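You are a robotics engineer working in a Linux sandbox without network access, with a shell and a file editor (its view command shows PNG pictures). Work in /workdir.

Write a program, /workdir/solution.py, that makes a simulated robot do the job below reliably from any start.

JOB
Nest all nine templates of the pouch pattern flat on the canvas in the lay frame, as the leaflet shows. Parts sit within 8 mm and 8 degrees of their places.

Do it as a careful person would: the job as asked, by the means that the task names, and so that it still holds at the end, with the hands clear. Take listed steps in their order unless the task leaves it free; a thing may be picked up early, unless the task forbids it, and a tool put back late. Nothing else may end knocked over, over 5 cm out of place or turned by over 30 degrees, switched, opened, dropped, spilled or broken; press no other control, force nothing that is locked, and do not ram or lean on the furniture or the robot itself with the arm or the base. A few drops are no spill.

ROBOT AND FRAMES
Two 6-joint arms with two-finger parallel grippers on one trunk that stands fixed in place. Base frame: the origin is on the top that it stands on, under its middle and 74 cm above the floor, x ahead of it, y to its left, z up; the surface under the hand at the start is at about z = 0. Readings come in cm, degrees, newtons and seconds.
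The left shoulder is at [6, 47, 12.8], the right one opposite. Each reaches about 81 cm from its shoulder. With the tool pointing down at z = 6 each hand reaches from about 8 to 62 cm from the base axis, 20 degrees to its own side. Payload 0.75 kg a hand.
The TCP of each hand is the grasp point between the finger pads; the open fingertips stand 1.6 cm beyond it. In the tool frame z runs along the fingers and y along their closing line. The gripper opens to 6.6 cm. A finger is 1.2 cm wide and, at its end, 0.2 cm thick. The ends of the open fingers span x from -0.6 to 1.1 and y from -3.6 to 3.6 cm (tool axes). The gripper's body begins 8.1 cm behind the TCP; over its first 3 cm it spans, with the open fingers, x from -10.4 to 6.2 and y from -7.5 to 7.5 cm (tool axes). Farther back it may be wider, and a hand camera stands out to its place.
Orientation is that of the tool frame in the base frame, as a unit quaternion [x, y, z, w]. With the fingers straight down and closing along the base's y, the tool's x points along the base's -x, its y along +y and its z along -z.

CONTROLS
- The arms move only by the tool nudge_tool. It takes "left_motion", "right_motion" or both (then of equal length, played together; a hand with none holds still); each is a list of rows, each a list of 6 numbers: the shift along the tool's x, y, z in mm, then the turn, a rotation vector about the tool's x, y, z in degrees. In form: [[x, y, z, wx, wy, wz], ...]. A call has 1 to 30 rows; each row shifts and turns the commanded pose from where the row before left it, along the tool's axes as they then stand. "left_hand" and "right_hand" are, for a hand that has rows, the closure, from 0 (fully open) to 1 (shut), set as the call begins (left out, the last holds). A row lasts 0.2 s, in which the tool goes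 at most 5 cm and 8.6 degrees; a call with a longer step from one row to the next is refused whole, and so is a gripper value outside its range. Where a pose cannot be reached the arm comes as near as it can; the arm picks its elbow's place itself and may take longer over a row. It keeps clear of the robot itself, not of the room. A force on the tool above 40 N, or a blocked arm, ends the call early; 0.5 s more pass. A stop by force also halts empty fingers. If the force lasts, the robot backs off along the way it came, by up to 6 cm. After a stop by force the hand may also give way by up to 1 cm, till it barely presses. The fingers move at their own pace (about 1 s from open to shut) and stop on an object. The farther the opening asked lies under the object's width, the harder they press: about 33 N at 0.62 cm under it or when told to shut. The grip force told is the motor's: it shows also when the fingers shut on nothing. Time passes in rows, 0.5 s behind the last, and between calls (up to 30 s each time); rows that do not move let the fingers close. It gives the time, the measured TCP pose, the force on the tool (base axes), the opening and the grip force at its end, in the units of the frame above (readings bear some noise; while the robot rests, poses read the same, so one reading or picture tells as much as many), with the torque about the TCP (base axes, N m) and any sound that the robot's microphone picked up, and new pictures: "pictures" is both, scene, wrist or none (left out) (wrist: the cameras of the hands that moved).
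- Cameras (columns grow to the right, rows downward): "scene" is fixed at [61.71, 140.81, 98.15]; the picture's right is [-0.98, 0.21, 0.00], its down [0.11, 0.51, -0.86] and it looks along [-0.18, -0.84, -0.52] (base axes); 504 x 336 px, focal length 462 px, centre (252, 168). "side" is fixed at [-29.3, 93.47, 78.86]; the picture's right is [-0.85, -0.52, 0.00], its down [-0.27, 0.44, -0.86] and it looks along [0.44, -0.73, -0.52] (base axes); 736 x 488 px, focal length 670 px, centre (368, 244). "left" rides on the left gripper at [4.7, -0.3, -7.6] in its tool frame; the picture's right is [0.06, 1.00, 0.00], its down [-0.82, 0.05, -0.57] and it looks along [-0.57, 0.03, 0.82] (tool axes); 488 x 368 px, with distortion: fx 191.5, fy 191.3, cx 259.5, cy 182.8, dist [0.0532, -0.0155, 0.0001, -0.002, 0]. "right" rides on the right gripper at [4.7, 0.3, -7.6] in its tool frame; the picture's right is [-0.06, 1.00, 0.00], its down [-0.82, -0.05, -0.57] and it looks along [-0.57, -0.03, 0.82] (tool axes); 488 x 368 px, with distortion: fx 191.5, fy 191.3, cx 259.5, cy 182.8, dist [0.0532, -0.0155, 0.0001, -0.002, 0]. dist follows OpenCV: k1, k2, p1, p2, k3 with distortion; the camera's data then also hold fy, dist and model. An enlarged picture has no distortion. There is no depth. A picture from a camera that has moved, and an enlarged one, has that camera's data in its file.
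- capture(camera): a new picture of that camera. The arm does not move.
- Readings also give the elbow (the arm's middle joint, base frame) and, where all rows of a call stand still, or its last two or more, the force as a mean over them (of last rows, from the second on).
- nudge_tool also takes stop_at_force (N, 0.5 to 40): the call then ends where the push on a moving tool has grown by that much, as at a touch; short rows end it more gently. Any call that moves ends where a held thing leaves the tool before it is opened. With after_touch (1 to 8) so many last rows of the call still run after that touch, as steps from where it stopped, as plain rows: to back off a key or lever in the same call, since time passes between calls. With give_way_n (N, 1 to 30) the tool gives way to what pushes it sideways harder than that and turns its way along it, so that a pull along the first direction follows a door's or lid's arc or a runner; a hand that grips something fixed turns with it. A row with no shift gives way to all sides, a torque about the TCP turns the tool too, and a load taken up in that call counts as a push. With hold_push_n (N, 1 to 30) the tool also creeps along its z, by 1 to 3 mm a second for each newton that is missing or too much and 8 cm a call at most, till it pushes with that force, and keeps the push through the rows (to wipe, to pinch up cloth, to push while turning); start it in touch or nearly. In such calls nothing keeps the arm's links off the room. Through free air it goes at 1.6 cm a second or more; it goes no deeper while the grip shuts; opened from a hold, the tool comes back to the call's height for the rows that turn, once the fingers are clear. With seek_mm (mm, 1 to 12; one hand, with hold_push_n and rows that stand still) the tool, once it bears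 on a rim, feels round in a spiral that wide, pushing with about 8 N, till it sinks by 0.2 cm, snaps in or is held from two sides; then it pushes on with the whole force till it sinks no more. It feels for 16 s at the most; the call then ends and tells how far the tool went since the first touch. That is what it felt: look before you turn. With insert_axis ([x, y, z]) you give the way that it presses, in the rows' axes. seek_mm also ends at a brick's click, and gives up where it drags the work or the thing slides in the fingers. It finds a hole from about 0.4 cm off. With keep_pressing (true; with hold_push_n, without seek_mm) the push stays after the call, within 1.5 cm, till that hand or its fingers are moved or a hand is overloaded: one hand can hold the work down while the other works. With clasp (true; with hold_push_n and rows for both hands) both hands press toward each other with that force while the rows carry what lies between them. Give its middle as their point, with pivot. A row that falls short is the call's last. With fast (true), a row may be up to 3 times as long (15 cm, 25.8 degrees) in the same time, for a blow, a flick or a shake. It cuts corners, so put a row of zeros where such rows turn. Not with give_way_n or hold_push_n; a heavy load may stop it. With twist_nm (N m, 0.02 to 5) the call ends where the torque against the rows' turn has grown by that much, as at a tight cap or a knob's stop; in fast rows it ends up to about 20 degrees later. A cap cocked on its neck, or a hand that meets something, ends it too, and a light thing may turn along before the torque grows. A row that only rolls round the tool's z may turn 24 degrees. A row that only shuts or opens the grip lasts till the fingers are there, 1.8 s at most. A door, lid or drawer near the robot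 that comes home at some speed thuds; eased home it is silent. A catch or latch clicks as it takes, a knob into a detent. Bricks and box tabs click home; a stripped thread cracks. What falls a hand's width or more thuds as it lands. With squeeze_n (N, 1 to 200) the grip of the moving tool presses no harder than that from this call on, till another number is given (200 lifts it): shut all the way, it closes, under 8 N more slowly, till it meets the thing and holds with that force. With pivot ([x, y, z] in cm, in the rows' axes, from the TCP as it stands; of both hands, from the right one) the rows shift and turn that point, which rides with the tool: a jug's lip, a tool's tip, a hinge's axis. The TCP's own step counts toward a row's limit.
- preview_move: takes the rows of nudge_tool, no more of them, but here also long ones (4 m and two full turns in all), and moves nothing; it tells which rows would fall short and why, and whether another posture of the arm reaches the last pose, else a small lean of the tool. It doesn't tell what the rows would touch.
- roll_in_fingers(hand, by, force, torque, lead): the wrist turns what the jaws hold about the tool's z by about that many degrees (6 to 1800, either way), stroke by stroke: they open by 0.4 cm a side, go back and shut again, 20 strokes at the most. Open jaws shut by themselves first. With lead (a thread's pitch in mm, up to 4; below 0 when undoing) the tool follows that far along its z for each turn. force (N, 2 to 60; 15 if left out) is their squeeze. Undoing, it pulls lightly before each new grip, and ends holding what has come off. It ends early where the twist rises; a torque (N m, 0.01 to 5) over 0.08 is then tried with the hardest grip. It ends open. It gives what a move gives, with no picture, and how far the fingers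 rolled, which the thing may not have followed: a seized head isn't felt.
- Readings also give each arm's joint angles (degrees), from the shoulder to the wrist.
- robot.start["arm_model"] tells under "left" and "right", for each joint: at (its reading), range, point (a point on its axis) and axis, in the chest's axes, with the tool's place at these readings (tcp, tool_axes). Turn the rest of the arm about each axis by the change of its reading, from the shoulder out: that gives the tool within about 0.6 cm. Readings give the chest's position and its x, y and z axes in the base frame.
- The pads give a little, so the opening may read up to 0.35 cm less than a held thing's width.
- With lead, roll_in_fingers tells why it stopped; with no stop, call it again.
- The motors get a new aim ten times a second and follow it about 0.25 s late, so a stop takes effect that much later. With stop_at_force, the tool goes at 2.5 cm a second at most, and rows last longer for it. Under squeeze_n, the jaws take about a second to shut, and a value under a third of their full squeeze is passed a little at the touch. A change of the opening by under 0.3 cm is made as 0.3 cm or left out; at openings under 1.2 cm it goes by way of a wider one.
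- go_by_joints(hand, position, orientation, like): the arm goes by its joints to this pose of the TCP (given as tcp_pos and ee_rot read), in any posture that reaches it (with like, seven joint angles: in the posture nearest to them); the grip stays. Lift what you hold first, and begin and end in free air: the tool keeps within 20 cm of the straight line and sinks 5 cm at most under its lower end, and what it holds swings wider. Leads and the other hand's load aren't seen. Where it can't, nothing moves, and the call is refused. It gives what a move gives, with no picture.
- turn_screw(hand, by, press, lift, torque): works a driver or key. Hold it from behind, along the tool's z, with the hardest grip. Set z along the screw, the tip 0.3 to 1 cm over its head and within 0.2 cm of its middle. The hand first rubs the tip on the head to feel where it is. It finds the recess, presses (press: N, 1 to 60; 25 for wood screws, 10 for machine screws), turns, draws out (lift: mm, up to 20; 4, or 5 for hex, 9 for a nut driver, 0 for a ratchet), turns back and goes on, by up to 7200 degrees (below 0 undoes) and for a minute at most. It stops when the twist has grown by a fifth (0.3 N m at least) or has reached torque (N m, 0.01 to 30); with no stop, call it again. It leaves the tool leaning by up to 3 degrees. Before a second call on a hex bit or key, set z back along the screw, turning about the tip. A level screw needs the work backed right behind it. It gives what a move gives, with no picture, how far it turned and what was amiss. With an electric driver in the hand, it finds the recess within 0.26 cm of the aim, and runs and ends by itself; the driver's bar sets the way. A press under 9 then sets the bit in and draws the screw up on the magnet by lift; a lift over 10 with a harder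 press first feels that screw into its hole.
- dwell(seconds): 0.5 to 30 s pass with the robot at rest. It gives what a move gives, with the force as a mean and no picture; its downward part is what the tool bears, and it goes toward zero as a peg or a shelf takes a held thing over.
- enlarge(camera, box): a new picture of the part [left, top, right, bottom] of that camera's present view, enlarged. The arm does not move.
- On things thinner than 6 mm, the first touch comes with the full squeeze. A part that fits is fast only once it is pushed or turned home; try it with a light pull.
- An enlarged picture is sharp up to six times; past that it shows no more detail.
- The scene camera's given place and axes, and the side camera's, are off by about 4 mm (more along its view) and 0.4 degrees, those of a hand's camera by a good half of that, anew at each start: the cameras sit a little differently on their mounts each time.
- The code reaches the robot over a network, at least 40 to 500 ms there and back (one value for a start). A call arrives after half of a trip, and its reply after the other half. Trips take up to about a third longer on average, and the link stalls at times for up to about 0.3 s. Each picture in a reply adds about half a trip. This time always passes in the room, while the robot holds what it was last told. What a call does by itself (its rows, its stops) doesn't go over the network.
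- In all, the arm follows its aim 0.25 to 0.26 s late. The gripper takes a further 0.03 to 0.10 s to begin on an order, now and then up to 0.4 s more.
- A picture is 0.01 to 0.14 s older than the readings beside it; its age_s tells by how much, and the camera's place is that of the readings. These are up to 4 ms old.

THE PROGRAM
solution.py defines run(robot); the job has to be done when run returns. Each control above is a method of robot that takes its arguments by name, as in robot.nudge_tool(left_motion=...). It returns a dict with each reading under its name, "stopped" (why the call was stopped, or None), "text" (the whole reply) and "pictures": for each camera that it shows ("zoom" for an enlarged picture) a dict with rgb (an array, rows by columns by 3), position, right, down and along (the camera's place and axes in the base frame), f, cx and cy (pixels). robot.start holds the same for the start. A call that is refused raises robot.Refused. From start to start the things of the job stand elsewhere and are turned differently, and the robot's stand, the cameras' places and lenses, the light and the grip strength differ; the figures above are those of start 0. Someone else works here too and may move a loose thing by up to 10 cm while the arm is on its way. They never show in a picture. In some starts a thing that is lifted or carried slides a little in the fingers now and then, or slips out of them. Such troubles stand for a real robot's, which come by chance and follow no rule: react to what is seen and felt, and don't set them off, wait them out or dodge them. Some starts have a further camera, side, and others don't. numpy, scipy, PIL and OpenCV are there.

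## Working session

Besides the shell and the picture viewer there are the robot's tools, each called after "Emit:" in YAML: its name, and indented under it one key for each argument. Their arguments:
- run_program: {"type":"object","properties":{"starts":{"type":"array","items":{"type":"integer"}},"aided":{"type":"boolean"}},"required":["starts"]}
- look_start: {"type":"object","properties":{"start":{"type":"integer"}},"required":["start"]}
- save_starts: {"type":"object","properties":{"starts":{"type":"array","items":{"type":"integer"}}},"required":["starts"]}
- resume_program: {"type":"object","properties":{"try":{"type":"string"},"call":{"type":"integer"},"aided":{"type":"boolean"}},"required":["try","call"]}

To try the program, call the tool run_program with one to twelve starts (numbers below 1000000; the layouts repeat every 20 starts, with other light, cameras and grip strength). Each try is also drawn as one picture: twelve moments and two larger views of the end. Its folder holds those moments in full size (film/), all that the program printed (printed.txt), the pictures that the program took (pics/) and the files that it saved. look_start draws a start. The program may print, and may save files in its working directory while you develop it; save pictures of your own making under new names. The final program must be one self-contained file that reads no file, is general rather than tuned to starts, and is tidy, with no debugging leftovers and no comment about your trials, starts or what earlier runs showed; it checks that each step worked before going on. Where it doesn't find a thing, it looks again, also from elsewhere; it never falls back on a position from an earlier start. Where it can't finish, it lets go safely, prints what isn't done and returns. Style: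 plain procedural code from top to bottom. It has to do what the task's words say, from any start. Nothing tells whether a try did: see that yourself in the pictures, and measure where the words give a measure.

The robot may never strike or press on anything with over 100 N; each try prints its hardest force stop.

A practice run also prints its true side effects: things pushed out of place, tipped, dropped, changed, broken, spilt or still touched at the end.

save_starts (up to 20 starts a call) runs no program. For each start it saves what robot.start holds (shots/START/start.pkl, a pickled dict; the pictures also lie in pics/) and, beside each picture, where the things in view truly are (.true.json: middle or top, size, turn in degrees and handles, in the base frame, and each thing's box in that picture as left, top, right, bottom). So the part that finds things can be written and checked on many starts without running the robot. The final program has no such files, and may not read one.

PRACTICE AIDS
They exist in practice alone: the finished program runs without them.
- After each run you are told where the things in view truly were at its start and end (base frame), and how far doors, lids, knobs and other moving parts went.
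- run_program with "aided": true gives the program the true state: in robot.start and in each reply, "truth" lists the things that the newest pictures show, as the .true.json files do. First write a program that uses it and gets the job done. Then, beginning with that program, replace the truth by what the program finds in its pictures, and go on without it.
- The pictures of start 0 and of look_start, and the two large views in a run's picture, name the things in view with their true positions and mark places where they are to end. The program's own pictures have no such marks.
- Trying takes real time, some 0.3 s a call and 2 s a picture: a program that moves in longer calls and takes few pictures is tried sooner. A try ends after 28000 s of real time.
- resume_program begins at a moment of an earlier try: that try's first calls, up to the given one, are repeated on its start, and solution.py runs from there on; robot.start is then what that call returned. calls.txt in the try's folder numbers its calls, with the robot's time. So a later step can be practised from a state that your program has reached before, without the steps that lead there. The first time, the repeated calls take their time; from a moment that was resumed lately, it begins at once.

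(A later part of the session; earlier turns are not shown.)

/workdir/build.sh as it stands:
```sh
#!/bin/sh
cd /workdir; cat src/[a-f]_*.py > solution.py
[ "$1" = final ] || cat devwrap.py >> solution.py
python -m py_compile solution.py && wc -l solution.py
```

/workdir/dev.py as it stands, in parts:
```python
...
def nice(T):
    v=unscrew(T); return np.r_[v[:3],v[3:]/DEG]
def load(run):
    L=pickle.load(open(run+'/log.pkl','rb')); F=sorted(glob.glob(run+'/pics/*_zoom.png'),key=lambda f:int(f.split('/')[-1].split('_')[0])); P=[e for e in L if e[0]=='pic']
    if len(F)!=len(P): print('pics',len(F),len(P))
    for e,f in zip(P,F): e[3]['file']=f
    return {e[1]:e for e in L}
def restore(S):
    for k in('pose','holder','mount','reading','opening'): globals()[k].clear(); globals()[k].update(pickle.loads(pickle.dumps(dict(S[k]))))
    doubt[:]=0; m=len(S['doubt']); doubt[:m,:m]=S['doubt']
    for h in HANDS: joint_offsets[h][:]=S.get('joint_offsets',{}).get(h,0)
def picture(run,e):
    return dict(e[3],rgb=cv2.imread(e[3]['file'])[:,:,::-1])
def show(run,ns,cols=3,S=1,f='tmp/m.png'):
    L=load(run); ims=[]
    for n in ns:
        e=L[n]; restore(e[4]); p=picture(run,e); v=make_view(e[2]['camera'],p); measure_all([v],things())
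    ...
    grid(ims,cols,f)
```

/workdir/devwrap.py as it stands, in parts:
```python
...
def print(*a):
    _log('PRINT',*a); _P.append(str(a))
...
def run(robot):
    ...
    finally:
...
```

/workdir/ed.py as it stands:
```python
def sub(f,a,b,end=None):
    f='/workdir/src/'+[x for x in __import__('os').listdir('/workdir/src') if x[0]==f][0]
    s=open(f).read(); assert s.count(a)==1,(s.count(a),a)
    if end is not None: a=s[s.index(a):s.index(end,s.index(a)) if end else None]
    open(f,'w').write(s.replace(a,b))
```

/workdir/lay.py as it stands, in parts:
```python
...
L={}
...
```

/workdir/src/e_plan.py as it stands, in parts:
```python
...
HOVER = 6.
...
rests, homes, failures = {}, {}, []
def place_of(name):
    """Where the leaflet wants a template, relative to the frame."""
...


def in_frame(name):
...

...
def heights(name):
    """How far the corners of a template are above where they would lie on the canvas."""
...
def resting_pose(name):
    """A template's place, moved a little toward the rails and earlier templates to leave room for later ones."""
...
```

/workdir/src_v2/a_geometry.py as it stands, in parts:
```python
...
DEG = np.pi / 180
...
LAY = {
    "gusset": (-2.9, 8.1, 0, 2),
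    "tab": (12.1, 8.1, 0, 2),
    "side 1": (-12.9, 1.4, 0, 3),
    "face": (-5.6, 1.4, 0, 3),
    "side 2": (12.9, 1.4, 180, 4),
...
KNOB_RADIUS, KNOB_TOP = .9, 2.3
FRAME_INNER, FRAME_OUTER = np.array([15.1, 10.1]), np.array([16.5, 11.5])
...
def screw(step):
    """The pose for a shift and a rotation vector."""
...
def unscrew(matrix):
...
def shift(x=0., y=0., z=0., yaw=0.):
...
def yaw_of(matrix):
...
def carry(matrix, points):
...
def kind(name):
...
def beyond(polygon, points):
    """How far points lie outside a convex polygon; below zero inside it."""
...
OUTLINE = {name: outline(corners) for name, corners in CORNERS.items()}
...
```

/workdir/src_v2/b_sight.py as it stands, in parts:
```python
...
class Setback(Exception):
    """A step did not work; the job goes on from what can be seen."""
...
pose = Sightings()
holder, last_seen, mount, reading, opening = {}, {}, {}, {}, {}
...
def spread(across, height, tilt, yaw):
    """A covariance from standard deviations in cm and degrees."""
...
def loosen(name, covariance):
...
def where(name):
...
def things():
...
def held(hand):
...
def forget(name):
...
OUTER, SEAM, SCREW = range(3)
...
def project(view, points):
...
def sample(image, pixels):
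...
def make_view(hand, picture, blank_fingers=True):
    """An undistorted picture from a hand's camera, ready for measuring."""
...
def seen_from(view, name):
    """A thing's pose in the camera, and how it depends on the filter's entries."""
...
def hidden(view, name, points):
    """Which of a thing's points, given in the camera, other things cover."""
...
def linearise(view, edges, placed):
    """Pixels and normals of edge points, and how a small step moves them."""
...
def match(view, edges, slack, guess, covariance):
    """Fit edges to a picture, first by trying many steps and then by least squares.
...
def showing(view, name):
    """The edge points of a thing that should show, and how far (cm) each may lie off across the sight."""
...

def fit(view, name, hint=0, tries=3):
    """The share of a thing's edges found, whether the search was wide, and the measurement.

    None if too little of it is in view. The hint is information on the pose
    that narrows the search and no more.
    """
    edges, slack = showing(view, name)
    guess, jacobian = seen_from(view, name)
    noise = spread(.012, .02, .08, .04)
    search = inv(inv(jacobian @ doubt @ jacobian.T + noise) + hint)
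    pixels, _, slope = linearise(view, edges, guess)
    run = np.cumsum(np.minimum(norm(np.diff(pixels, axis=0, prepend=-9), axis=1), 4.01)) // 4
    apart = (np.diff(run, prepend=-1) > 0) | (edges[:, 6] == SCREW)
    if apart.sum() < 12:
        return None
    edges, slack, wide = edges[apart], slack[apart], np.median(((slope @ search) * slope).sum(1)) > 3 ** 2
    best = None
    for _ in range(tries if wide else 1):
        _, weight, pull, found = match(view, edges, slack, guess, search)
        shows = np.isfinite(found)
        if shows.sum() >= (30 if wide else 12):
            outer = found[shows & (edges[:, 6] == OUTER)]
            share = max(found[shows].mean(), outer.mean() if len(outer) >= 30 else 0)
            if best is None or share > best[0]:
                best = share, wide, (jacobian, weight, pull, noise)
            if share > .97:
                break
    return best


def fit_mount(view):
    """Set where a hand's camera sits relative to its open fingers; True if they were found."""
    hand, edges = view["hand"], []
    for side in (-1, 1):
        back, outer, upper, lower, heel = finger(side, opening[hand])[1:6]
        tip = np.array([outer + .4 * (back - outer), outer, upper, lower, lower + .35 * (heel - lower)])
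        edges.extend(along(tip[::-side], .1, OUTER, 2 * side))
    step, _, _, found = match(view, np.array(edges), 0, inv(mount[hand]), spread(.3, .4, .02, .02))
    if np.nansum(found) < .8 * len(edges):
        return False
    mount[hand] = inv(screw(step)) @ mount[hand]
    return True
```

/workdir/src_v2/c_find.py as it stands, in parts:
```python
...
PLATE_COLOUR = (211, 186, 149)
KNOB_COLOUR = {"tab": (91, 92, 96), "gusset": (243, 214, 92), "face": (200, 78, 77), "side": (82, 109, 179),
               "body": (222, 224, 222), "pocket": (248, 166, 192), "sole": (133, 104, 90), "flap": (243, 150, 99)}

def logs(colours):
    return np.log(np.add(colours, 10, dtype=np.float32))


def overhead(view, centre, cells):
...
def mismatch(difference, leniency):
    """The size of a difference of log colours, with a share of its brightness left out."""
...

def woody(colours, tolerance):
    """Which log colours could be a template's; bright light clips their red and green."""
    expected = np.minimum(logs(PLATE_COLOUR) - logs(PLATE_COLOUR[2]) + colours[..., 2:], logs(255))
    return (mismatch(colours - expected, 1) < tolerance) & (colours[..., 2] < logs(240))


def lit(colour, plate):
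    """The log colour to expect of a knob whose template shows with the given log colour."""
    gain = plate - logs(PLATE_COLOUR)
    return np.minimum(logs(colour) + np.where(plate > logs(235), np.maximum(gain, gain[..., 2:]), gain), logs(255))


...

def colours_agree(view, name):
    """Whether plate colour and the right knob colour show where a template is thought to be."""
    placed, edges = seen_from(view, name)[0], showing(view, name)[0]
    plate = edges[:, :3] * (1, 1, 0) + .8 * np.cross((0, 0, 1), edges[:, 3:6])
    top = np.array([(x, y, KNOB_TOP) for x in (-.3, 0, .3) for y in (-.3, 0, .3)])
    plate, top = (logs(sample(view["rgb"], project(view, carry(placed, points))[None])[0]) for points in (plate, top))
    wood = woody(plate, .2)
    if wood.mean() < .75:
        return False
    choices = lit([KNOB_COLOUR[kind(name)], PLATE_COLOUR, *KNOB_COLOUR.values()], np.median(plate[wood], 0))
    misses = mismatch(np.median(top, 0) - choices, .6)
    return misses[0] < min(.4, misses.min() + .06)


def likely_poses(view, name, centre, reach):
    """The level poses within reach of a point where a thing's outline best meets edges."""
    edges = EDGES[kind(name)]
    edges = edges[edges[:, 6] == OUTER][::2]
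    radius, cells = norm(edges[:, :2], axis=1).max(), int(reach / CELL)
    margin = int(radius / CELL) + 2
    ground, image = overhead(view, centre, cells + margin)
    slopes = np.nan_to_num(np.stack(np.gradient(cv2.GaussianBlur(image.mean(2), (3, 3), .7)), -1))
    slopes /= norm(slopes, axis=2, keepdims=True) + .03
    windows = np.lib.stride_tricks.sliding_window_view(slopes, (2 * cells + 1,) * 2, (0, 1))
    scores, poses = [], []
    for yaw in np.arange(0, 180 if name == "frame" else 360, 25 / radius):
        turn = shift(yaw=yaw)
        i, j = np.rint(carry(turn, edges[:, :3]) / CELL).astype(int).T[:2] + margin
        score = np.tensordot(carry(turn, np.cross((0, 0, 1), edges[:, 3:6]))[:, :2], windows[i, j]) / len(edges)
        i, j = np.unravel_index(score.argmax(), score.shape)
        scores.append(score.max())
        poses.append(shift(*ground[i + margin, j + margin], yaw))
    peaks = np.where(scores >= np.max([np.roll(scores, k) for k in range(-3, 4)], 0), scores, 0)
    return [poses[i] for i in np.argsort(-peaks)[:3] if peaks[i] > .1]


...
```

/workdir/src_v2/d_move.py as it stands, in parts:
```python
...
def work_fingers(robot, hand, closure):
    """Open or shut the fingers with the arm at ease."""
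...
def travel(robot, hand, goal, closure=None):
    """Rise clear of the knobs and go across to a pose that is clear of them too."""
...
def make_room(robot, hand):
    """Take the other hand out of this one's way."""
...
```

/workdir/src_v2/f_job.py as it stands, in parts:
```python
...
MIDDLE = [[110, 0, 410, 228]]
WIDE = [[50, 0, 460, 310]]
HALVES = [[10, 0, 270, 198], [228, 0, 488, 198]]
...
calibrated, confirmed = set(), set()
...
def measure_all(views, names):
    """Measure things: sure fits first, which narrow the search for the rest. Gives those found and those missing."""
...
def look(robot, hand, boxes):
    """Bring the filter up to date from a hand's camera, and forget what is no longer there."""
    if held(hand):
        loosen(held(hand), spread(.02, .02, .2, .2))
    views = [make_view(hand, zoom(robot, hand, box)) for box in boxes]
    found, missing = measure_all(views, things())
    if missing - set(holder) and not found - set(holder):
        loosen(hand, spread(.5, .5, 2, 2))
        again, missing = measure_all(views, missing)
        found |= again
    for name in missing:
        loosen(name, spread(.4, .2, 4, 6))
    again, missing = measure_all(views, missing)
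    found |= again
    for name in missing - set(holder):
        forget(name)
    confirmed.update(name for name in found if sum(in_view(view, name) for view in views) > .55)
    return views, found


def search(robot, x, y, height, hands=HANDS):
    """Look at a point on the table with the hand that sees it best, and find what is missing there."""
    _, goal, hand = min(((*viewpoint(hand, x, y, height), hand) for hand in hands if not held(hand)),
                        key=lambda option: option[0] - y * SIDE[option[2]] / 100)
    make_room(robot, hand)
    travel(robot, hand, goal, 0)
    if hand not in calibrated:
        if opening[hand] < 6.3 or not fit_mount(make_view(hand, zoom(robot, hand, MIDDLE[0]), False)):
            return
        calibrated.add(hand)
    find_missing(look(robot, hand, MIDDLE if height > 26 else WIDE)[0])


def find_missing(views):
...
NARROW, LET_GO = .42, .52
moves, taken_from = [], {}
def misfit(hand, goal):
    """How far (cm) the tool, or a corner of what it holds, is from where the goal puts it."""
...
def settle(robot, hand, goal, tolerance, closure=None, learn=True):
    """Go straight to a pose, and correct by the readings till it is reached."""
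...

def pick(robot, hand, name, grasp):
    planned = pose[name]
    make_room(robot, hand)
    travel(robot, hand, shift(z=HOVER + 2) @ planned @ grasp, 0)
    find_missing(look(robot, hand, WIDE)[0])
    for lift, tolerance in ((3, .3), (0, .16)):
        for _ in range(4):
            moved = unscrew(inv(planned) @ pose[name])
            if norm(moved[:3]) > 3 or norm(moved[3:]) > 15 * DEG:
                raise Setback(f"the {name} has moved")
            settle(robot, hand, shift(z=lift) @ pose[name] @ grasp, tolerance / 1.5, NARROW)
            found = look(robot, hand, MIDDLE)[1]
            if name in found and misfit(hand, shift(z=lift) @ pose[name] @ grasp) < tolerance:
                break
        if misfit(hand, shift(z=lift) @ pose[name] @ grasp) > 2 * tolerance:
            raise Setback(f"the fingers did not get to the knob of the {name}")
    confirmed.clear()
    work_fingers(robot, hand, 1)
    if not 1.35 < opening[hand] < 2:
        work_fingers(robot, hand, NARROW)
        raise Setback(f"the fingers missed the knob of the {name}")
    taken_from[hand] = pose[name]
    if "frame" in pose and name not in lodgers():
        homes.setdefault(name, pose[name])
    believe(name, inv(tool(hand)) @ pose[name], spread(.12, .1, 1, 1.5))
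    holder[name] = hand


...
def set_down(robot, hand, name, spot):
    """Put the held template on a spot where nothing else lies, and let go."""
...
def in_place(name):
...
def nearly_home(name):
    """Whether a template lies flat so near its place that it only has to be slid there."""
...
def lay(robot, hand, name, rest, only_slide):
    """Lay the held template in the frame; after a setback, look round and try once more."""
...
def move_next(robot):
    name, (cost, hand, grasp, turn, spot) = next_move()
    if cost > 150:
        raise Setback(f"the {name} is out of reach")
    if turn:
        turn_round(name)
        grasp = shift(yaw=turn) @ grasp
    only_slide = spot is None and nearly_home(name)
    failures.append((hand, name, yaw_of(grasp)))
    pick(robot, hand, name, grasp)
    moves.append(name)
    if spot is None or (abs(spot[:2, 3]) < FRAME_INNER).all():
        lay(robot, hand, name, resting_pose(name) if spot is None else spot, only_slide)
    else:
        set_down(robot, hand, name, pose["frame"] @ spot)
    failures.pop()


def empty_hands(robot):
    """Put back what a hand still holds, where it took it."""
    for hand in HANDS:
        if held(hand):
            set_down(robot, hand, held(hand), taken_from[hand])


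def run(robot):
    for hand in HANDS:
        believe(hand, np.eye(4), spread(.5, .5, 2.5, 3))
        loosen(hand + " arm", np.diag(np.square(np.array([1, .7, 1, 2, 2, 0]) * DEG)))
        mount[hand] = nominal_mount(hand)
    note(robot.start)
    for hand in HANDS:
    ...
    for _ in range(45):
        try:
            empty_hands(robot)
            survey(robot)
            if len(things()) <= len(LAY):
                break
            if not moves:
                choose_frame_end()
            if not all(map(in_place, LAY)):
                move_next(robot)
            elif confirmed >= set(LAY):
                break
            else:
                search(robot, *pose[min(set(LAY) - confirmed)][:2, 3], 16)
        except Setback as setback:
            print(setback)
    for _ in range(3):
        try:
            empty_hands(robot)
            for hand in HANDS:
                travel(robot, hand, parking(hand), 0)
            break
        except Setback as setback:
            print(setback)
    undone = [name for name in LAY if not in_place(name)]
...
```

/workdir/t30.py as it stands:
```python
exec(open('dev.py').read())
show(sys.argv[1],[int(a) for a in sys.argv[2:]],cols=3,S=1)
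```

View /workdir/runs/014_start3/film.png

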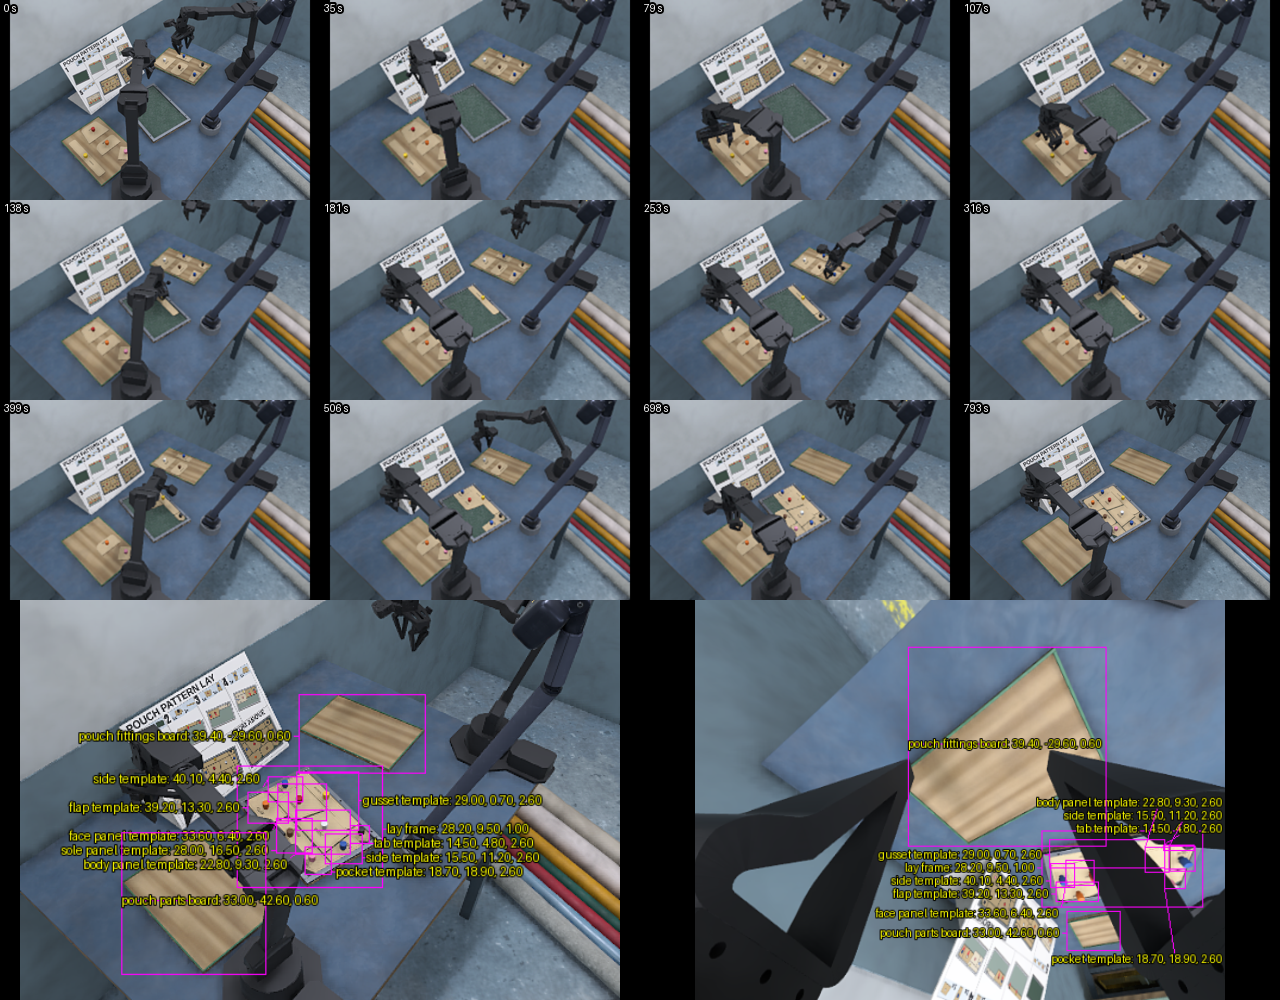

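```bash
cd /workdir && cat > chk.py <<'E'
# stdin lines: start: frame x y yaw; gusset; tab; side; face; body; side; flap; sole; pocket (x y yaw each)
import sys,numpy as np
P=[(-2.9,8.1,0),(12.1-.03,8.1,0),None,(-5.6,1.4,0),(5.2,1.4,0),None,(-9.5,-6.7,0),(2,-6.7,0),(11.5,-6.7,0)]
S=[(-12.53,1.4,0),(12.53,1.4,180)]; N='gusset tab side face body side flap sole pocket'.split()
for line in sys.stdin:
    if ':' not in line: continue
    k,r=line.split(':'); v=np.array(r.replace(';',' ').split(),float).reshape(10,3); best=None
    for fl in (0,180):
        a=np.radians(v[0,2]+fl); R=np.array([[np.cos(a),np.sin(a)],[-np.sin(a),np.cos(a)]]); E=[]
        for n,p,t in zip(N,P,v[1:]):
            xy=R@(t[:2]-v[0,:2]); p=p or S[int(xy[0]>0)]; m=180 if n in('gusset','sole') else 360
            E.append((np.hypot(*(xy-p[:2])),abs((t[2]-v[0,2]-fl-p[2]+m/2)%m-m/2)))
        E=np.array(E)
        if best is None or E[:,0].max()<best[:,0].max(): best=E
    print(k,'worst %.1f mm (%s), %.0f deg'%(best[:,0].max()*10,N[best[:,0].argmax()],best[:,1].max()))
E
python chk.py <<'E'
2: 38 7.7 -91;46.3 10.7 -91;46 -4.5 -92;39.9 20.4 -91;39.8 13.5 -91;39.6 2.5 -91;39.4 -4.9 89;31.6 17.4 -91;31.2 5.6 89;31.1 -3.8 -91
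3: 28.2 9.5 165;29 .7 165;14.5 4.8 165;15.5 11.2 -15;33.6 6.4 164;22.8 9.3 165;40.1 4.4 165;39.2 13.3 165;28 16.5 -15;18.7 18.9 165
8: 39.7 -5.5 -86;47.8 -2.1 94;48.8 -17.1 -86;40.5 7.2 -86;41 .4 -87;41.7 -10.6 -86;42.2 -18 94;32.4 3.5 -86;33.2 -8.1 94;33.8 -17.5 -86
14: 32.3 -2.2 -174;36 -10.2 -174;21.2 -11.7 -174;19.9 -5.2 6;38.2 -3.2 -173;27.3 -4.5 -174;45.1 -2.5 -174;40.9 5.5 -174;29.5 4.1 -173;20 3.1 -173
E
seg(){ awk -v a=$2 -v b=$3 '$1>=a && $1<=b' runs/$1/trace.txt | grep -v "found" | sed 's/ [0-9]*s / /; s/  */ /g' | cut -c1-140; }; seg 014_start3 12 37; echo; seg 014_start15 62 79
```

```text
2 worst 3.8 mm (face), 1 deg
3 worst 5.3 mm (side), 1 deg
8 worst 3.6 mm (face), 1 deg
14 worst 3.6 mm (body), 1 deg
12 look l d [-0.02 0.05 0.02 0.06 0.53 1.78] fr100w fa100w fl100
12 PICK left gusset pitch -8 head -100
15 look l d [ 0.03 0.26 -0. 0.54 0.23 0.16] gu100w fa100 fl100
16 settle 1 0.09/0.20
17 look l d [ 0. -0. 0.03 0.07 0.07 -0. ] gu15 fl92w gu18 fl92w fa100 gu99w
18 settle 1 0.10/0.20
19 look l d [ 0.02 -0. 0. 0. 0.03 0.07] gu99 fa100
21 settle 2 0.11/0.11
22 look l d [ 0.02 0.02 -0.05 -0.06 -0.05 -0. ] gu98
24 PRINT the fingers missed the knob of the gusset
24 PICK left gusset pitch -8 head -100
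28 look l d [ 0.01 -0.08 0.06 -0.42 -0.09 0.11] gu78w fl100w fa100 po100 gu76
30 settle 2 0.10/0.20
31 look l d [-0.06 0.03 0.06 -0.04 0. -0.06] gu78 fl100 gu82
33 settle 2 0.07/0.11
34 FORGET gusset
34 look l d [-0. 0. 0. 0. -0. 0.] gu59 gu61 gu56w gu57w gu59w gu65w
34 PRINT the gusset is not where it was
34 search [33.87 51.01 22. ]
37 look l d [ 0.26 -0.01 0.14 -0.07 0.03 0.01] fa100w fl100 po100
37 PICK left gusset pitch -8 head -100

62 held 1.66
62 LOWER tab 
67 look r d [-0.07 0.09 0. -0.1 -0.25 -0.18] fr100w gu100 so100 ta84w ta84w ta78w ta78w
69 settle 2 0.06/0.08
71 look r d [-0.04 -0.02 -0.12 -0.05 0.24 0.11] fr92w fr96w gu100 fr84
72 LOWER tab 
75 look r d [ 0.02 0.02 0.03 0.08 -0.14 -0.2 ] fr100 gu100 so100 ta81w ta81w ta81w ta81w
77 settle 2 0.07/0.08
79 look r d [0.01 0.03 0.01 0.14 0.12 0.14] fr69w fr94w gu100 fr82 so100
79 PRINT the tab does not show in the fingers
79 SETDOWN tab
```

```bash
cd /workdir && python t30.py runs/014_start3 17 22 28 && cp tmp/m.png tmp/a.png && python t30.py runs/014_start15 67 70 71 && python -c "
import cv2,numpy as np
cv2.imwrite('tmp/m.png',np.vstack([cv2.imread('tmp/a.png'),cv2.imread('tmp/m.png')]))"; python - <<'E'
import pickle
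for e in pickle.load(open('/workdir/runs/014_start3/log.pkl','rb')):
    if e[0]=='move' and 20<e[1]<27: print(e[1],e[2]['t'],e[2]['left_opening'],e[2]['left_finger_force'],e[2]['left_tcp_pos'])
E
```

```text
21 61.7 3.8 0.1 [34.06, 51.03, 3.63]
23 64.5 0.0 25.8 [34.05, 51.03, 3.65]
24 67.2 3.8 0.1 [34.08, 51.03, 3.67]
25 71.8 3.8 0.1 [34.07, 51.03, 9.62]
26 78.7 6.61 0.0 [34.0, 50.81, 10.54]
```

View /workdir/tmp/m.png

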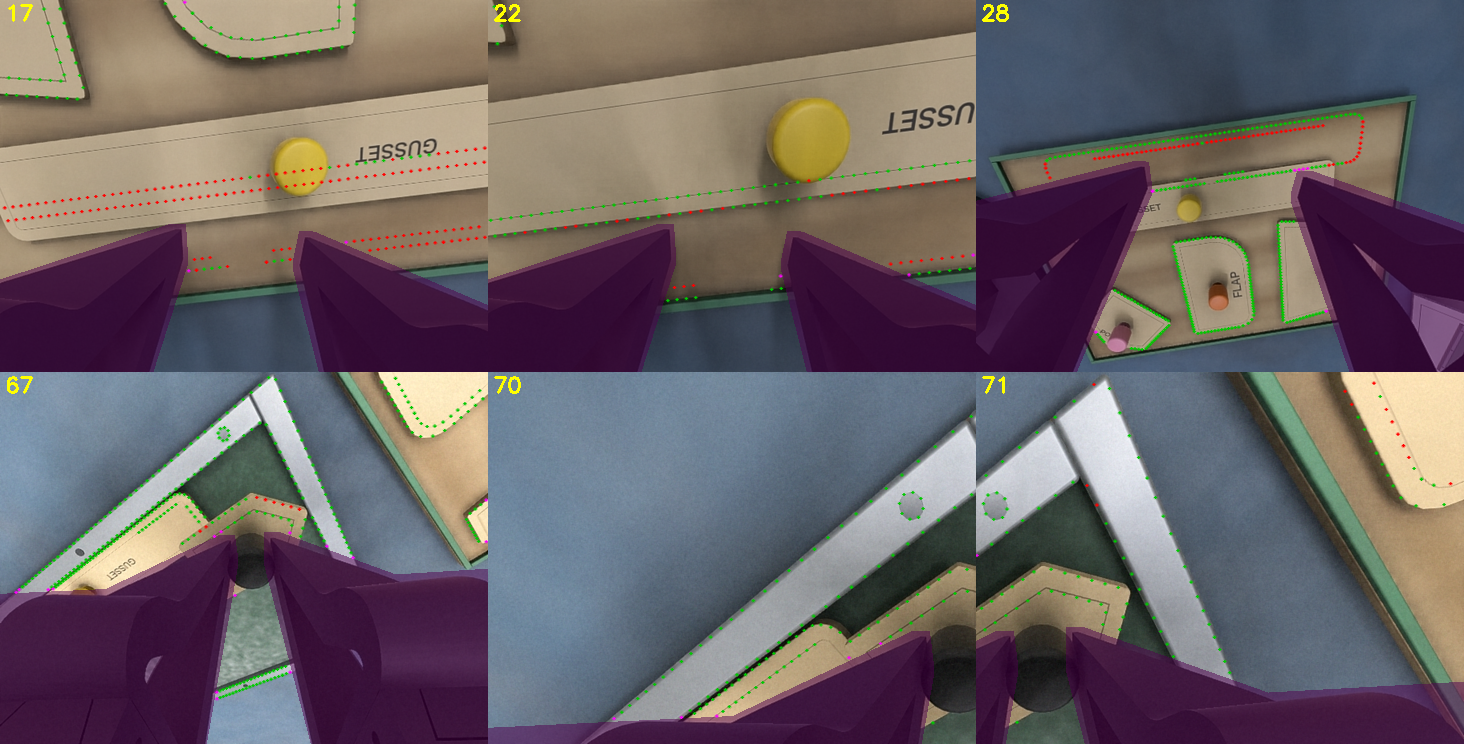

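```bash
cd /workdir && cat > seg.sh <<'E'
#!/bin/sh
awk -v a=$2 -v b=$3 '$1>=a && $1<=b' runs/$1/trace.txt | grep -v "found${4:+\|$4}" | sed 's/ [0-9]*s / /; s/  */ /g; s/0\././g' | cut -c1-130
E
chmod +x seg.sh; ./seg.sh 014_start14 344 440 'look'; echo; ./seg.sh 014_start8 175 190 look;  ./seg.sh 014_start8 280 324 look; grep END runs/014_start8/trace.txt | cut -c9-
```

```text
345 held 1.63
345 LOWER flap 
354 settle 4 .17/.08
356 bring z1.00 off .14 [ .13 -.02 -.08 .19 -.06 -.06] gap .11 h .91 .94
359 settle 3 .10/.14
361 bring z.12 off .10 [-.07 .06 .01 .25 .14 .07] gap .15 h .11 .16
361 SLIDE flap
362 settle 1 .06/.11
364 bring z.06 off .05 [ .01 -.04 .03 .06 -.01 .13] gap .18 h .09 .10
366 search [39.35 3.95 15. ]
369 LAID flap [ .03 -.05 -.03 -.01 .02 -.04]
369 search [27.4 -4.35 16. ]
372 search [ 36.1 -1.11 16. ]
374 search [ 36.1 -1.11 16. ]
376 search [ 36.1 -1.11 16. ]
378 search [ 36.11 -1.11 16. ]
380 search [ 36.11 -1.11 16. ]
382 search [ 36.11 -1.11 16. ]
384 search [ 36.11 -1.11 16. ]
386 search [ 36.11 -1.11 16. ]
388 search [ 36.11 -1.11 16. ]
390 search [ 36.11 -1.11 16. ]
392 search [ 36.11 -1.11 16. ]
394 search [ 36.11 -1.11 16. ]
396 search [ 36.11 -1.11 16. ]
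398 search [ 36.11 -1.11 16. ]
400 search [ 36.12 -1.11 16. ]
402 search [ 36.11 -1.12 16. ]
404 search [ 36.11 -1.12 16. ]
406 search [ 36.11 -1.12 16. ]
408 search [ 36.11 -1.12 16. ]
410 search [ 36.11 -1.12 16. ]
412 search [ 36.11 -1.12 16. ]
414 search [ 36.11 -1.12 16. ]
416 search [ 36.11 -1.12 16. ]
418 search [ 36.11 -1.12 16. ]
420 search [ 36.11 -1.12 16. ]
422 search [ 36.11 -1.12 16. ]
424 search [ 36.11 -1.12 16. ]
426 search [ 36.11 -1.12 16. ]
428 search [ 36.11 -1.12 16. ]
430 search [ 36.11 -1.12 16. ]
432 search [ 36.11 -1.12 16. ]
434 search [ 36.11 -1.12 16. ]
436 search [ 36.11 -1.13 16. ]
440 PRINT All nine templates lie in their places.
440 END gusset [-.01 .19 -.04 .15 .03 .06]
440 END tab [ .02 .06 -.04 -.1 -.06 -.76]
440 END side 1 [-.18 .18 -.03 .2 -.25 -.22]
440 END face [-.16 .07 -.07 .13 -.06 .27]
440 END side 2 [-.12 -.11 -.02 -.07 -.07 .11]
440 END body [-.04 .2 -.03 .63 -.21 -.06]
440 END pocket [ .17 -.02 -.01 -.01 .07 .46]
440 END sole [ .09 .05 -.03 .37 -.04 .04]
440 END flap [ .04 -.12 -.03 .39 -.18 -.02]

176 settle 3 .19/.20
178 bring z1.00 off .20 [ .12 .03 -.18 -.08 -.14 -.2 ] gap .94 h .80 .84
180 settle 2 .13/.15
182 bring z.12 off .12 [-.04 -.1 .01 -.16 .3 -.1 ] gap .88 h .08 .16
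182 SLIDE face
183 settle 1 .09/.11
185 bring z.06 off .08 [-.05 .01 .01 -.02 .16 .21] gap -.05 h .05 .09
187 search [4.97 -.83 15. ]
190 LAID face [-.04 -.05 -.01 -.04 .05 -.08]
190 PICK right side 2 pitch 0 head 40
280 bring z.06 off .05 [-.05 .02 -.01 .33 -.1 .04] gap .24 h .04 .08
282 search [34.15 1.24 15. ]
284 LAID pocket [-.04 .03 -.01 -.05 -. -.06]
284 PICK left face pitch -15 head -100
288 settle 1 .11/.20
293 settle 4 .26/.11
296 settle 2 .04/.11
298 held 1.65
298 LOWER face 
305 settle 4 .26/.08
307 bring z1.00 off .25 [ .14 .17 .11 .26 -.2 .05] gap .05 h 1.08 1.16
309 settle 2 .06/.08
311 bring z1.00 off .09 [ .02 .08 .03 .02 .05 -.09] gap .14 h 1.02 1.03
313 settle 2 .05/.15
315 bring z.12 off .06 [ . .04 . . -.09 -.14] gap .17 h .11 .13
315 SLIDE face
317 settle 2 .08/.11
319 bring z.06 off .08 [-.04 .03 -.08 -.24 .12 -.18] gap .09 h -.05 .01
321 search [4.97 -.88 15. ]
324 LAID face [-.03 -.01 -.01 -.06 .04 -.2 ]
324 PICK right pocket pitch 8 head 140
 END gusset [ 0.01  0.19 -0.04 -0.25 -0.01  0.07]
 END tab [-0.02  0.21 -0.04 -0.22 -0.1   0.12]
 END side 1 [-0.13  0.19 -0.05  0.16 -0.16 -0.11]
 END face [-0.24  0.23 -0.03 -0.11 -0.1  -0.36]
 END side 2 [-0.06 -0.25 -0.01  0.16  0.06 -0.08]
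 END body [-0.01  0.27 -0.04 -0.23  0.13  0.03]
 END pocket [ 0.13  0.05  0.01 -0.11  0.    0.32]
 END sole [ 0.12 -0.   -0.02 -0.1  -0.01  0.1 ]
 END flap [ 0.02 -0.02 -0.01 -0.06 -0.07  0.21]
```

```bash
cd /workdir && sed -i 's/s\/0\\.\/.\/g/s\/\\b0\\.\/.\/g/' seg.sh && cat > t38.py <<'E'
exec(open('dev.py').read())
L=load(sys.argv[1]); nm=sys.argv[4]; prev=None
for n,e in L.items():
    if e[0]=='pic' and int(sys.argv[2])<=n<=int(sys.argv[3]):
        restore(e[4])
        if nm in pose:
            v=nice(inv(place_of(nm))@in_frame(nm))
            if prev is None or (abs(v-prev)/[1,1,1,6,6,6]).max()>.05: print(n,v,'hmax %.2f'%heights(nm).max()); prev=v
E
python t38.py runs/014_start8 188 290 face; ./seg.sh 014_start8 262 284 settle | grep look
```

```text
190 [-0.25  0.24 -0.01 -0.02 -0.02  0.21] hmax -0.01
193 [-0.24  0.18 -0.01 -0.04  0.05 -0.08] hmax -0.01
224 [-0.33  0.16  0.01 -0.02  0.14  0.1 ] hmax 0.03
287 [-0.57  0.24  0.04 -1.95 -2.44 -0.91] hmax 0.36
289 [-0.34  0.24 -0.1  -0.57 -1.38 -0.09] hmax 0.04
263 look l d [ . . .04 -.05 -.1 .09] po100 fl93
267 look l d [-.12 .12 -.06 . -.07 -.02] fr100w si186w po87w fa88 bo100 gu100 si2100 si186w po87w fa86
272 look l d [-.05 . -.02 .12 . .04] si195w fa95 po97 po97 fr97 fr100 gu93 gu93
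275 look l d [-.02 . . .03 -.16 .05] si196 po97 fa93 po97 fr100 fr92 fa93 fr92
280 look l d [ .04 .01 -.02 .01 -.08 -.1 ] si199 po100 fa98 po97 fr100 fr79 fr79
284 look l d [-.01 .03 .02 -.22 .22 .18] fr100 bo100 si171 fa65 gu100 po100 si2100 si171 fa66 fa97w
```

```bash
cd /workdir && cat > t39.py <<'E'
exec(open('dev.py').read())
def one(run):
    L=load(run); out=[]; N=sorted(L)
    pics=[n for n in N if L[n][0]=='pic']
    for n,m in zip(pics,pics[1:]):
        e=L[n]
        if e[2]['box'] in HALVES: continue
        restore(e[4])
        if len(things())<10 or held(e[2]['camera']): continue
        v=make_view(e[2]['camera'],picture(run,e)); f,_=measure_all([v],things())
        for nm in f-{'frame'}:
            placed=seen_from(v,nm)[0]; top=carry(placed,np.array([(x,y,KNOB_TOP) for x in (-.4,.4) for y in(-.4,.4)]))
            if not np.isfinite(sample(v['grey'],project(v,top)[None])).all(): continue
            edges=showing(v,nm)[0]
            plate = edges[:, :3] * (1, 1, 0) + .8 * np.cross((0, 0, 1), edges[:, 3:6])
            tp = np.array([(x, y, KNOB_TOP) for x in (-.3, 0, .3) for y in (-.3, 0, .3)])
            plate, tp = (logs(sample(v["rgb"], project(v, carry(placed, points))[None])[0]) for points in (plate, tp))
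            wood=woody(plate,.2); pl=np.nanmedian(plate,0)
            ms=mismatch(np.median(tp,0)-lit([KNOB_COLOUR[kind(nm)],PLATE_COLOUR],pl),.6)
            out.append((run[5:],n,nm,colours_agree(v,nm),wood.mean(),*ms,norm(top[0])))
    return out
import multiprocessing as mp
with mp.Pool(2) as p: o=sum(p.map(one,sorted(glob.glob('runs/014_*'))+['runs/013_start0','runs/013_start1']),[])
print(len(o),sum(not x[3] for x in o))
for nm in KNOB_COLOUR:
    a=np.array([x[3:] for x in o if kind(x[2])==nm],float); print(nm,len(a),'fail',int((a[:,0]==0).sum()),'wood<.75',int((a[:,1]<.75).sum()),'own max %.2f'%a[:,2].max(),'plate-own min',np.sort(a[:,3]-a[:,2])[:3])
E
OMP_NUM_THREADS=1 timeout 570 python t39.py
```

```text
806 22
tab 90 fail 0 wood<.75 0 own max 0.36 plate-own min [0.42 0.43 0.43]
gusset 136 fail 11 wood<.75 5 own max 0.51 plate-own min [-0.43 -0.43 -0.41]
face 113 fail 0 wood<.75 0 own max 0.33 plate-own min [0.19 0.33 0.35]
side 165 fail 0 wood<.75 0 own max 0.28 plate-own min [0.49 0.5  0.5 ]
body 69 fail 0 wood<.75 0 own max 0.20 plate-own min [0.05 0.05 0.05]
pocket 59 fail 4 wood<.75 0 own max 0.36 plate-own min [0.05 0.05 0.06]
sole 92 fail 0 wood<.75 0 own max 0.28 plate-own min [0.18 0.19 0.2 ]
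flap 82 fail 7 wood<.75 0 own max 0.51 plate-own min [0.29 0.29 0.3 ]
```

```bash
cd /workdir && cat > /tmp/e.py <<'E'
exec(open('/workdir/ed.py').read())
sub('b','def fit(view, name, hint=0, tries=3):','''def abutting(name, edges):
    """Which edge points lie so near a neighbour's edge that no gap need show."""
    points = carry(where(name), edges[:, :3])
    near = [abs(beyond(OUTLINE[kind(other)], carry(inv(where(other)), points))) < .15
            for other in things() if other not in ("frame", name)]
    return np.any(near, 0) & (edges[:, 6] == OUTER) & (name != "frame")


def fit(view, name, hint=0, tries=3):
    """The share of a thing's edges found, whether to distrust it for a wide search, and the measurement.

    None if too little of it is in view. The hint is information on the pose
    that narrows the search and no more.
    """
    edges, slack = showing(view, name)
    guess, jacobian = seen_from(view, name)
    noise = spread(.012, .02, .08, .04)
    search = inv(inv(jacobian @ doubt @ jacobian.T + noise) + hint)
    pixels, _, slope = linearise(view, edges, guess)
    length = np.cumsum(np.minimum(norm(np.diff(pixels, axis=0, prepend=-9), axis=1), 4.01))
    apart = (np.diff(length // 4, prepend=-1) > 0) | (edges[:, 6] == SCREW)
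    if apart.sum() < 12:
        return None
    edges, slack = edges[apart], slack[apart]
    wide = np.median(((slope @ search) * slope).sum(1)) > 3 ** 2
    risky, excused, best = wide and name not in holder, abutting(name, edges), None
    for _ in range(tries if wide else 1):
        step, weight, pull, found = match(view, edges, slack, guess, search)
        counts = np.isfinite(found) & ((found > 0) | ~excused)
        if counts.sum() < (24 if risky else 12):
            continue
        outer = found[counts & (edges[:, 6] == OUTER)]
        share = max(found[counts].mean(), outer.mean() if len(outer) >= 30 else 0)
        if knob_shows(view, name, guess @ screw(step)) is False:
            share = 0
        if best is None or share > best[0]:
            best = share, risky, (jacobian, weight, pull, noise)
        if share > .97:
            break
    return best


''','def fit_mount(')
sub('c','def colours_agree(view, name):','''def colours(view, name, placed):
    """Log colours just inside a template's edges, and the one on its knob."""
    edges = showing(view, name)[0]
    plate = edges[:, :3] * (1, 1, 0) + .8 * np.cross((0, 0, 1), edges[:, 3:6])
    shown = logs(sample(view["rgb"], project(view, carry(placed, np.vstack([plate, KNOB_POINTS])))[None])[0])
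    return shown[:len(plate)], np.median(shown[len(plate):], 0)


def knob_shows(view, name, placed):
    """Whether a lying template's knob shows where a pose in the camera puts it; None if that can't be told."""
    if name == "frame" or name in holder:
        return None
    plate, top = colours(view, name, placed)
    if np.isnan(top).any() or np.isnan(plate).all() or hidden(view, name, carry(placed, KNOB_POINTS)).any():
        return None
    own, bare = mismatch(top - lit([KNOB_COLOUR[kind(name)], PLATE_COLOUR], np.nanmedian(plate, 0)), .6)
    return bool(own < min(.65, bare + .03))


def colours_agree(view, name):
    """Whether plate colour and no other template's knob colour show where a template is thought to be."""
    plate, top = colours(view, name, seen_from(view, name)[0])
    wood = woody(plate, .2)
    if wood.mean() < .75:
        return False
    choices = lit([KNOB_COLOUR[kind(name)], PLATE_COLOUR, *KNOB_COLOUR.values()], np.median(plate[wood], 0))
    misses = mismatch(top - choices, .6)
    return misses[0] < min(.45, misses.min() + .06)


''','def likely_poses(')
sub('c','''

def logs(colours):
    return np.log(np.add(colours, 10, dtype=np.float32))''','''
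KNOB_POINTS = np.array([(x, y, KNOB_TOP) for x in (-.3, 0, .3) for y in (-.3, 0, .3)])


def logs(rgb):
    return np.log(np.add(rgb, 10, dtype=np.float32))''')
sub('c','def woody(colours, tolerance):','''def woody(shown, tolerance):
    """Which log colours could be a template's; bright light clips their red and green."""
    expected = np.minimum(logs(PLATE_COLOUR) - logs(PLATE_COLOUR[2]) + shown[..., 2:], logs(255))
    return (mismatch(shown - expected, 1) < tolerance) & (shown[..., 2] < logs(240))


''','def lit(')
sub('f','''    for name in missing:
        loosen(name, spread(.4, .2, 4, 6))''','''    for covariance in (spread(.3, 0, 0, 4), spread(.3, .2, 4, 5)):
        for name in missing:
            loosen(name, covariance)
        again, missing = measure_all(views, missing)
        found |= again
    for name in missing - set(holder):
        forget(name)
    confirmed.update(name for name in found if any(knob_shows(view, name, seen_from(view, name)[0]) for view in views))
    return views, found


''','def search(')
sub('f','def pick(robot, hand, name, grasp):','''def approach(robot, hand, name, grasp):
    """Bring the open fingers round a template's knob."""
    planned = pose[name]
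    make_room(robot, hand)
    travel(robot, hand, shift(z=HOVER + 2) @ planned @ grasp, 0)
    find_missing(look(robot, hand, WIDE)[0])
    for lift, tolerance in ((3, .3), (0, .16)):
        for _ in range(4):
            moved = unscrew(inv(planned) @ pose[name])
            if norm(moved[:3]) > 3 or norm(moved[3:]) > 15 * DEG:
                raise Setback(f"the {name} has moved")
            settle(robot, hand, shift(z=lift) @ pose[name] @ grasp, tolerance / 1.5, NARROW)
            found = look(robot, hand, MIDDLE)[1]
            if name in found and misfit(hand, shift(z=lift) @ pose[name] @ grasp) < tolerance:
                break
        if misfit(hand, shift(z=lift) @ pose[name] @ grasp) > 2 * tolerance:
            raise Setback(f"the fingers did not get to the knob of the {name}")


def grip(robot, hand, name):
    confirmed.clear()
    work_fingers(robot, hand, 1)
    if not 1.35 < opening[hand] < 2:
        work_fingers(robot, hand, NARROW)
        forget(name)
        raise Setback(f"the fingers missed the knob of the {name}")
''','    taken_from[hand] = pose[name]')
sub('f','''    only_slide = spot is None and nearly_home(name)
    failures''','''    failures.append((hand, name, yaw_of(grasp)))
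    seemed_off = not in_place(name)
    approach(robot, hand, name, grasp)
    if not (seemed_off and in_place(name)):
        only_slide = spot is None and nearly_home(name)
        grip(robot, hand, name)
        moves.append(name)
        if spot is None or (abs(spot[:2, 3]) < FRAME_INNER).all():
            lay(robot, hand, name, resting_pose(name) if spot is None else spot, only_slide)
        else:
            set_down(robot, hand, name, pose["frame"] @ spot)
    failures.pop()


def inspect(robot):
    """Look at each template that has not been seen since a hand last let go."""
    for height in (16, 20):
        for name in LAY:
            if name not in confirmed:
                search(robot, *pose[name][:2, 3], height)


''','def empty_hands(')
sub('f','''            if not all(map(in_place, LAY)):''','''            if all(map(in_place, LAY)):
                inspect(robot)
                if all(map(in_place, LAY)):
                    break
            else:
                move_next(robot)
''','''        except Setback as setback:
            print(setback)
    for _ in range(3):''')
E
python /tmp/e.py; sed -i "s/^_wrap('pick',lambda robot,h,n,g:\(.*\),lambda b,r,robot,h,n,g:_log('  held',opening\[h\]))/_wrap('approach',lambda robot,h,n,g:\1)\n_wrap('grip',after=lambda b,r,robot,h,n:_log('  held',opening[h]))/" devwrap.py; grep -n "approach\|'grip'" devwrap.py | cut -c1-80; ./build.sh; OMP_NUM_THREADS=1 timeout 570 python t37.py 014_start3:37:1 014_start15:79 014_start8 014_start14 | sed 's/  */ /g' | cut -c1-150
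```

```text
39:_wrap('approach',lambda robot,h,n,g:_log('PICK',h,n,'pitch',round(np.degrees(
40:_wrap('grip',after=lambda b,r,robot,h,n:_log('  held',opening[h]))
1428 solution.py
runs/014_start3
5 l [-0. 0.04 0.12 -1.65 0.07 0.03] 
8 r [ 0. 0.02 -0.08 0.23 -1.72 -0.56] 
10 l [-0.11 -0.01 -0.04 -0.03 -1.62 0.14] 
12 l [-0.07 0.02 0.03 0.12 0.39 1.63] fr100w fl100w fa100
15 l [ 0.07 0.35 -0.01 0.43 0.28 0.2 ] gu100w fa100 fl100
17 l [ 0. 0.01 0.01 0.08 -0.01 -0.04] gu0 fl92w fa100w gu0 fl92 gu0w gu0w gu0w gu0w LOST {'gusset'}
19 l [ 0.02 -0.01 -0. -0.01 0.03 0.08] gu100 fa100
22 l [ 0. -0.01 0.01 -0.07 0.01 -0.02] gu100
28 l [-0.02 -0.15 -0.05 -0.38 0.15 0.11] gu99w fl100 fa100 po100
31 l [-0.01 0. 0.01 -0.08 0.01 -0.08] gu100 fl100
34 l [ 0. 0.01 0.03 -0.02 0. -0.05] gu100
37 l [ 0.13 0.01 0.07 0.04 -0.01 0.22] gu100w fa100 fl100 po100
big [0.08 0.14 0.07 0.71 0.99 0.72] small [0.01 0.06 0.03 0.17 0.06 0.07]
[-0.17 -0.37 0.54 0.16 -1.84 0. ]
[-0.21 0.03 0.02 0.46 0.05 0. ]
runs/014_start15
5 l [ 0.05 0.01 0.13 -0.48 2.69 0.27] 
10 l [-0.05 0.09 0.16 -2.48 -0.03 0.44] 
big [0.09 0.16 0.12 0.9 0.86 0.55] small [0.05 0.03 0.04 0.25 0.31 0.25]
[-0.87 -0.07 0.36 2.69 -0.73 0. ]
[-0.62 0.05 -0.19 1.61 -0.04 0. ]
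runs/014_start8
5 l [-0.07 0. -0.04 -0.76 -3.2 0.2 ] 
8 r [ 0.03 -0. -0.17 2.32 2.99 0.36] 
10 l [ 0.09 -0.09 -0.13 2.9 0.07 0.26] 
47 r [-0.16 -0.26 -0.02 0.77 -4.58 -3.13] si100w ta100w so100
big [0.12 0.17 0.08 0.76 1.19 0.7 ] small [0.06 0.04 0.04 0.16 0.14 0.11]
[ 0.97 -0.02 -0.26 -3.07 -0.22 0. ]
[ 1.49 0.12 -0.41 -3.44 -1.02 0. ]
runs/014_start14
5 l [-0.03 0.01 0.05 -1.07 -2.05 -0.03] 
8 r [-0.21 0.13 -0.31 -2.36 -4.02 -0.19] 
40 r [-0.13 0.24 -0.26 4.04 4.76 2.89] fr100w gu100
big [0.14 0.12 0.1 0.94 1.16 0.54] small [0.03 0.04 0.03 0.13 0.12 0.09]
[ 0.61 -0.5 0.45 -2.01 -0.65 0. ]
[-1.91 0.41 -0.85 3.84 2.11 0. ]
```

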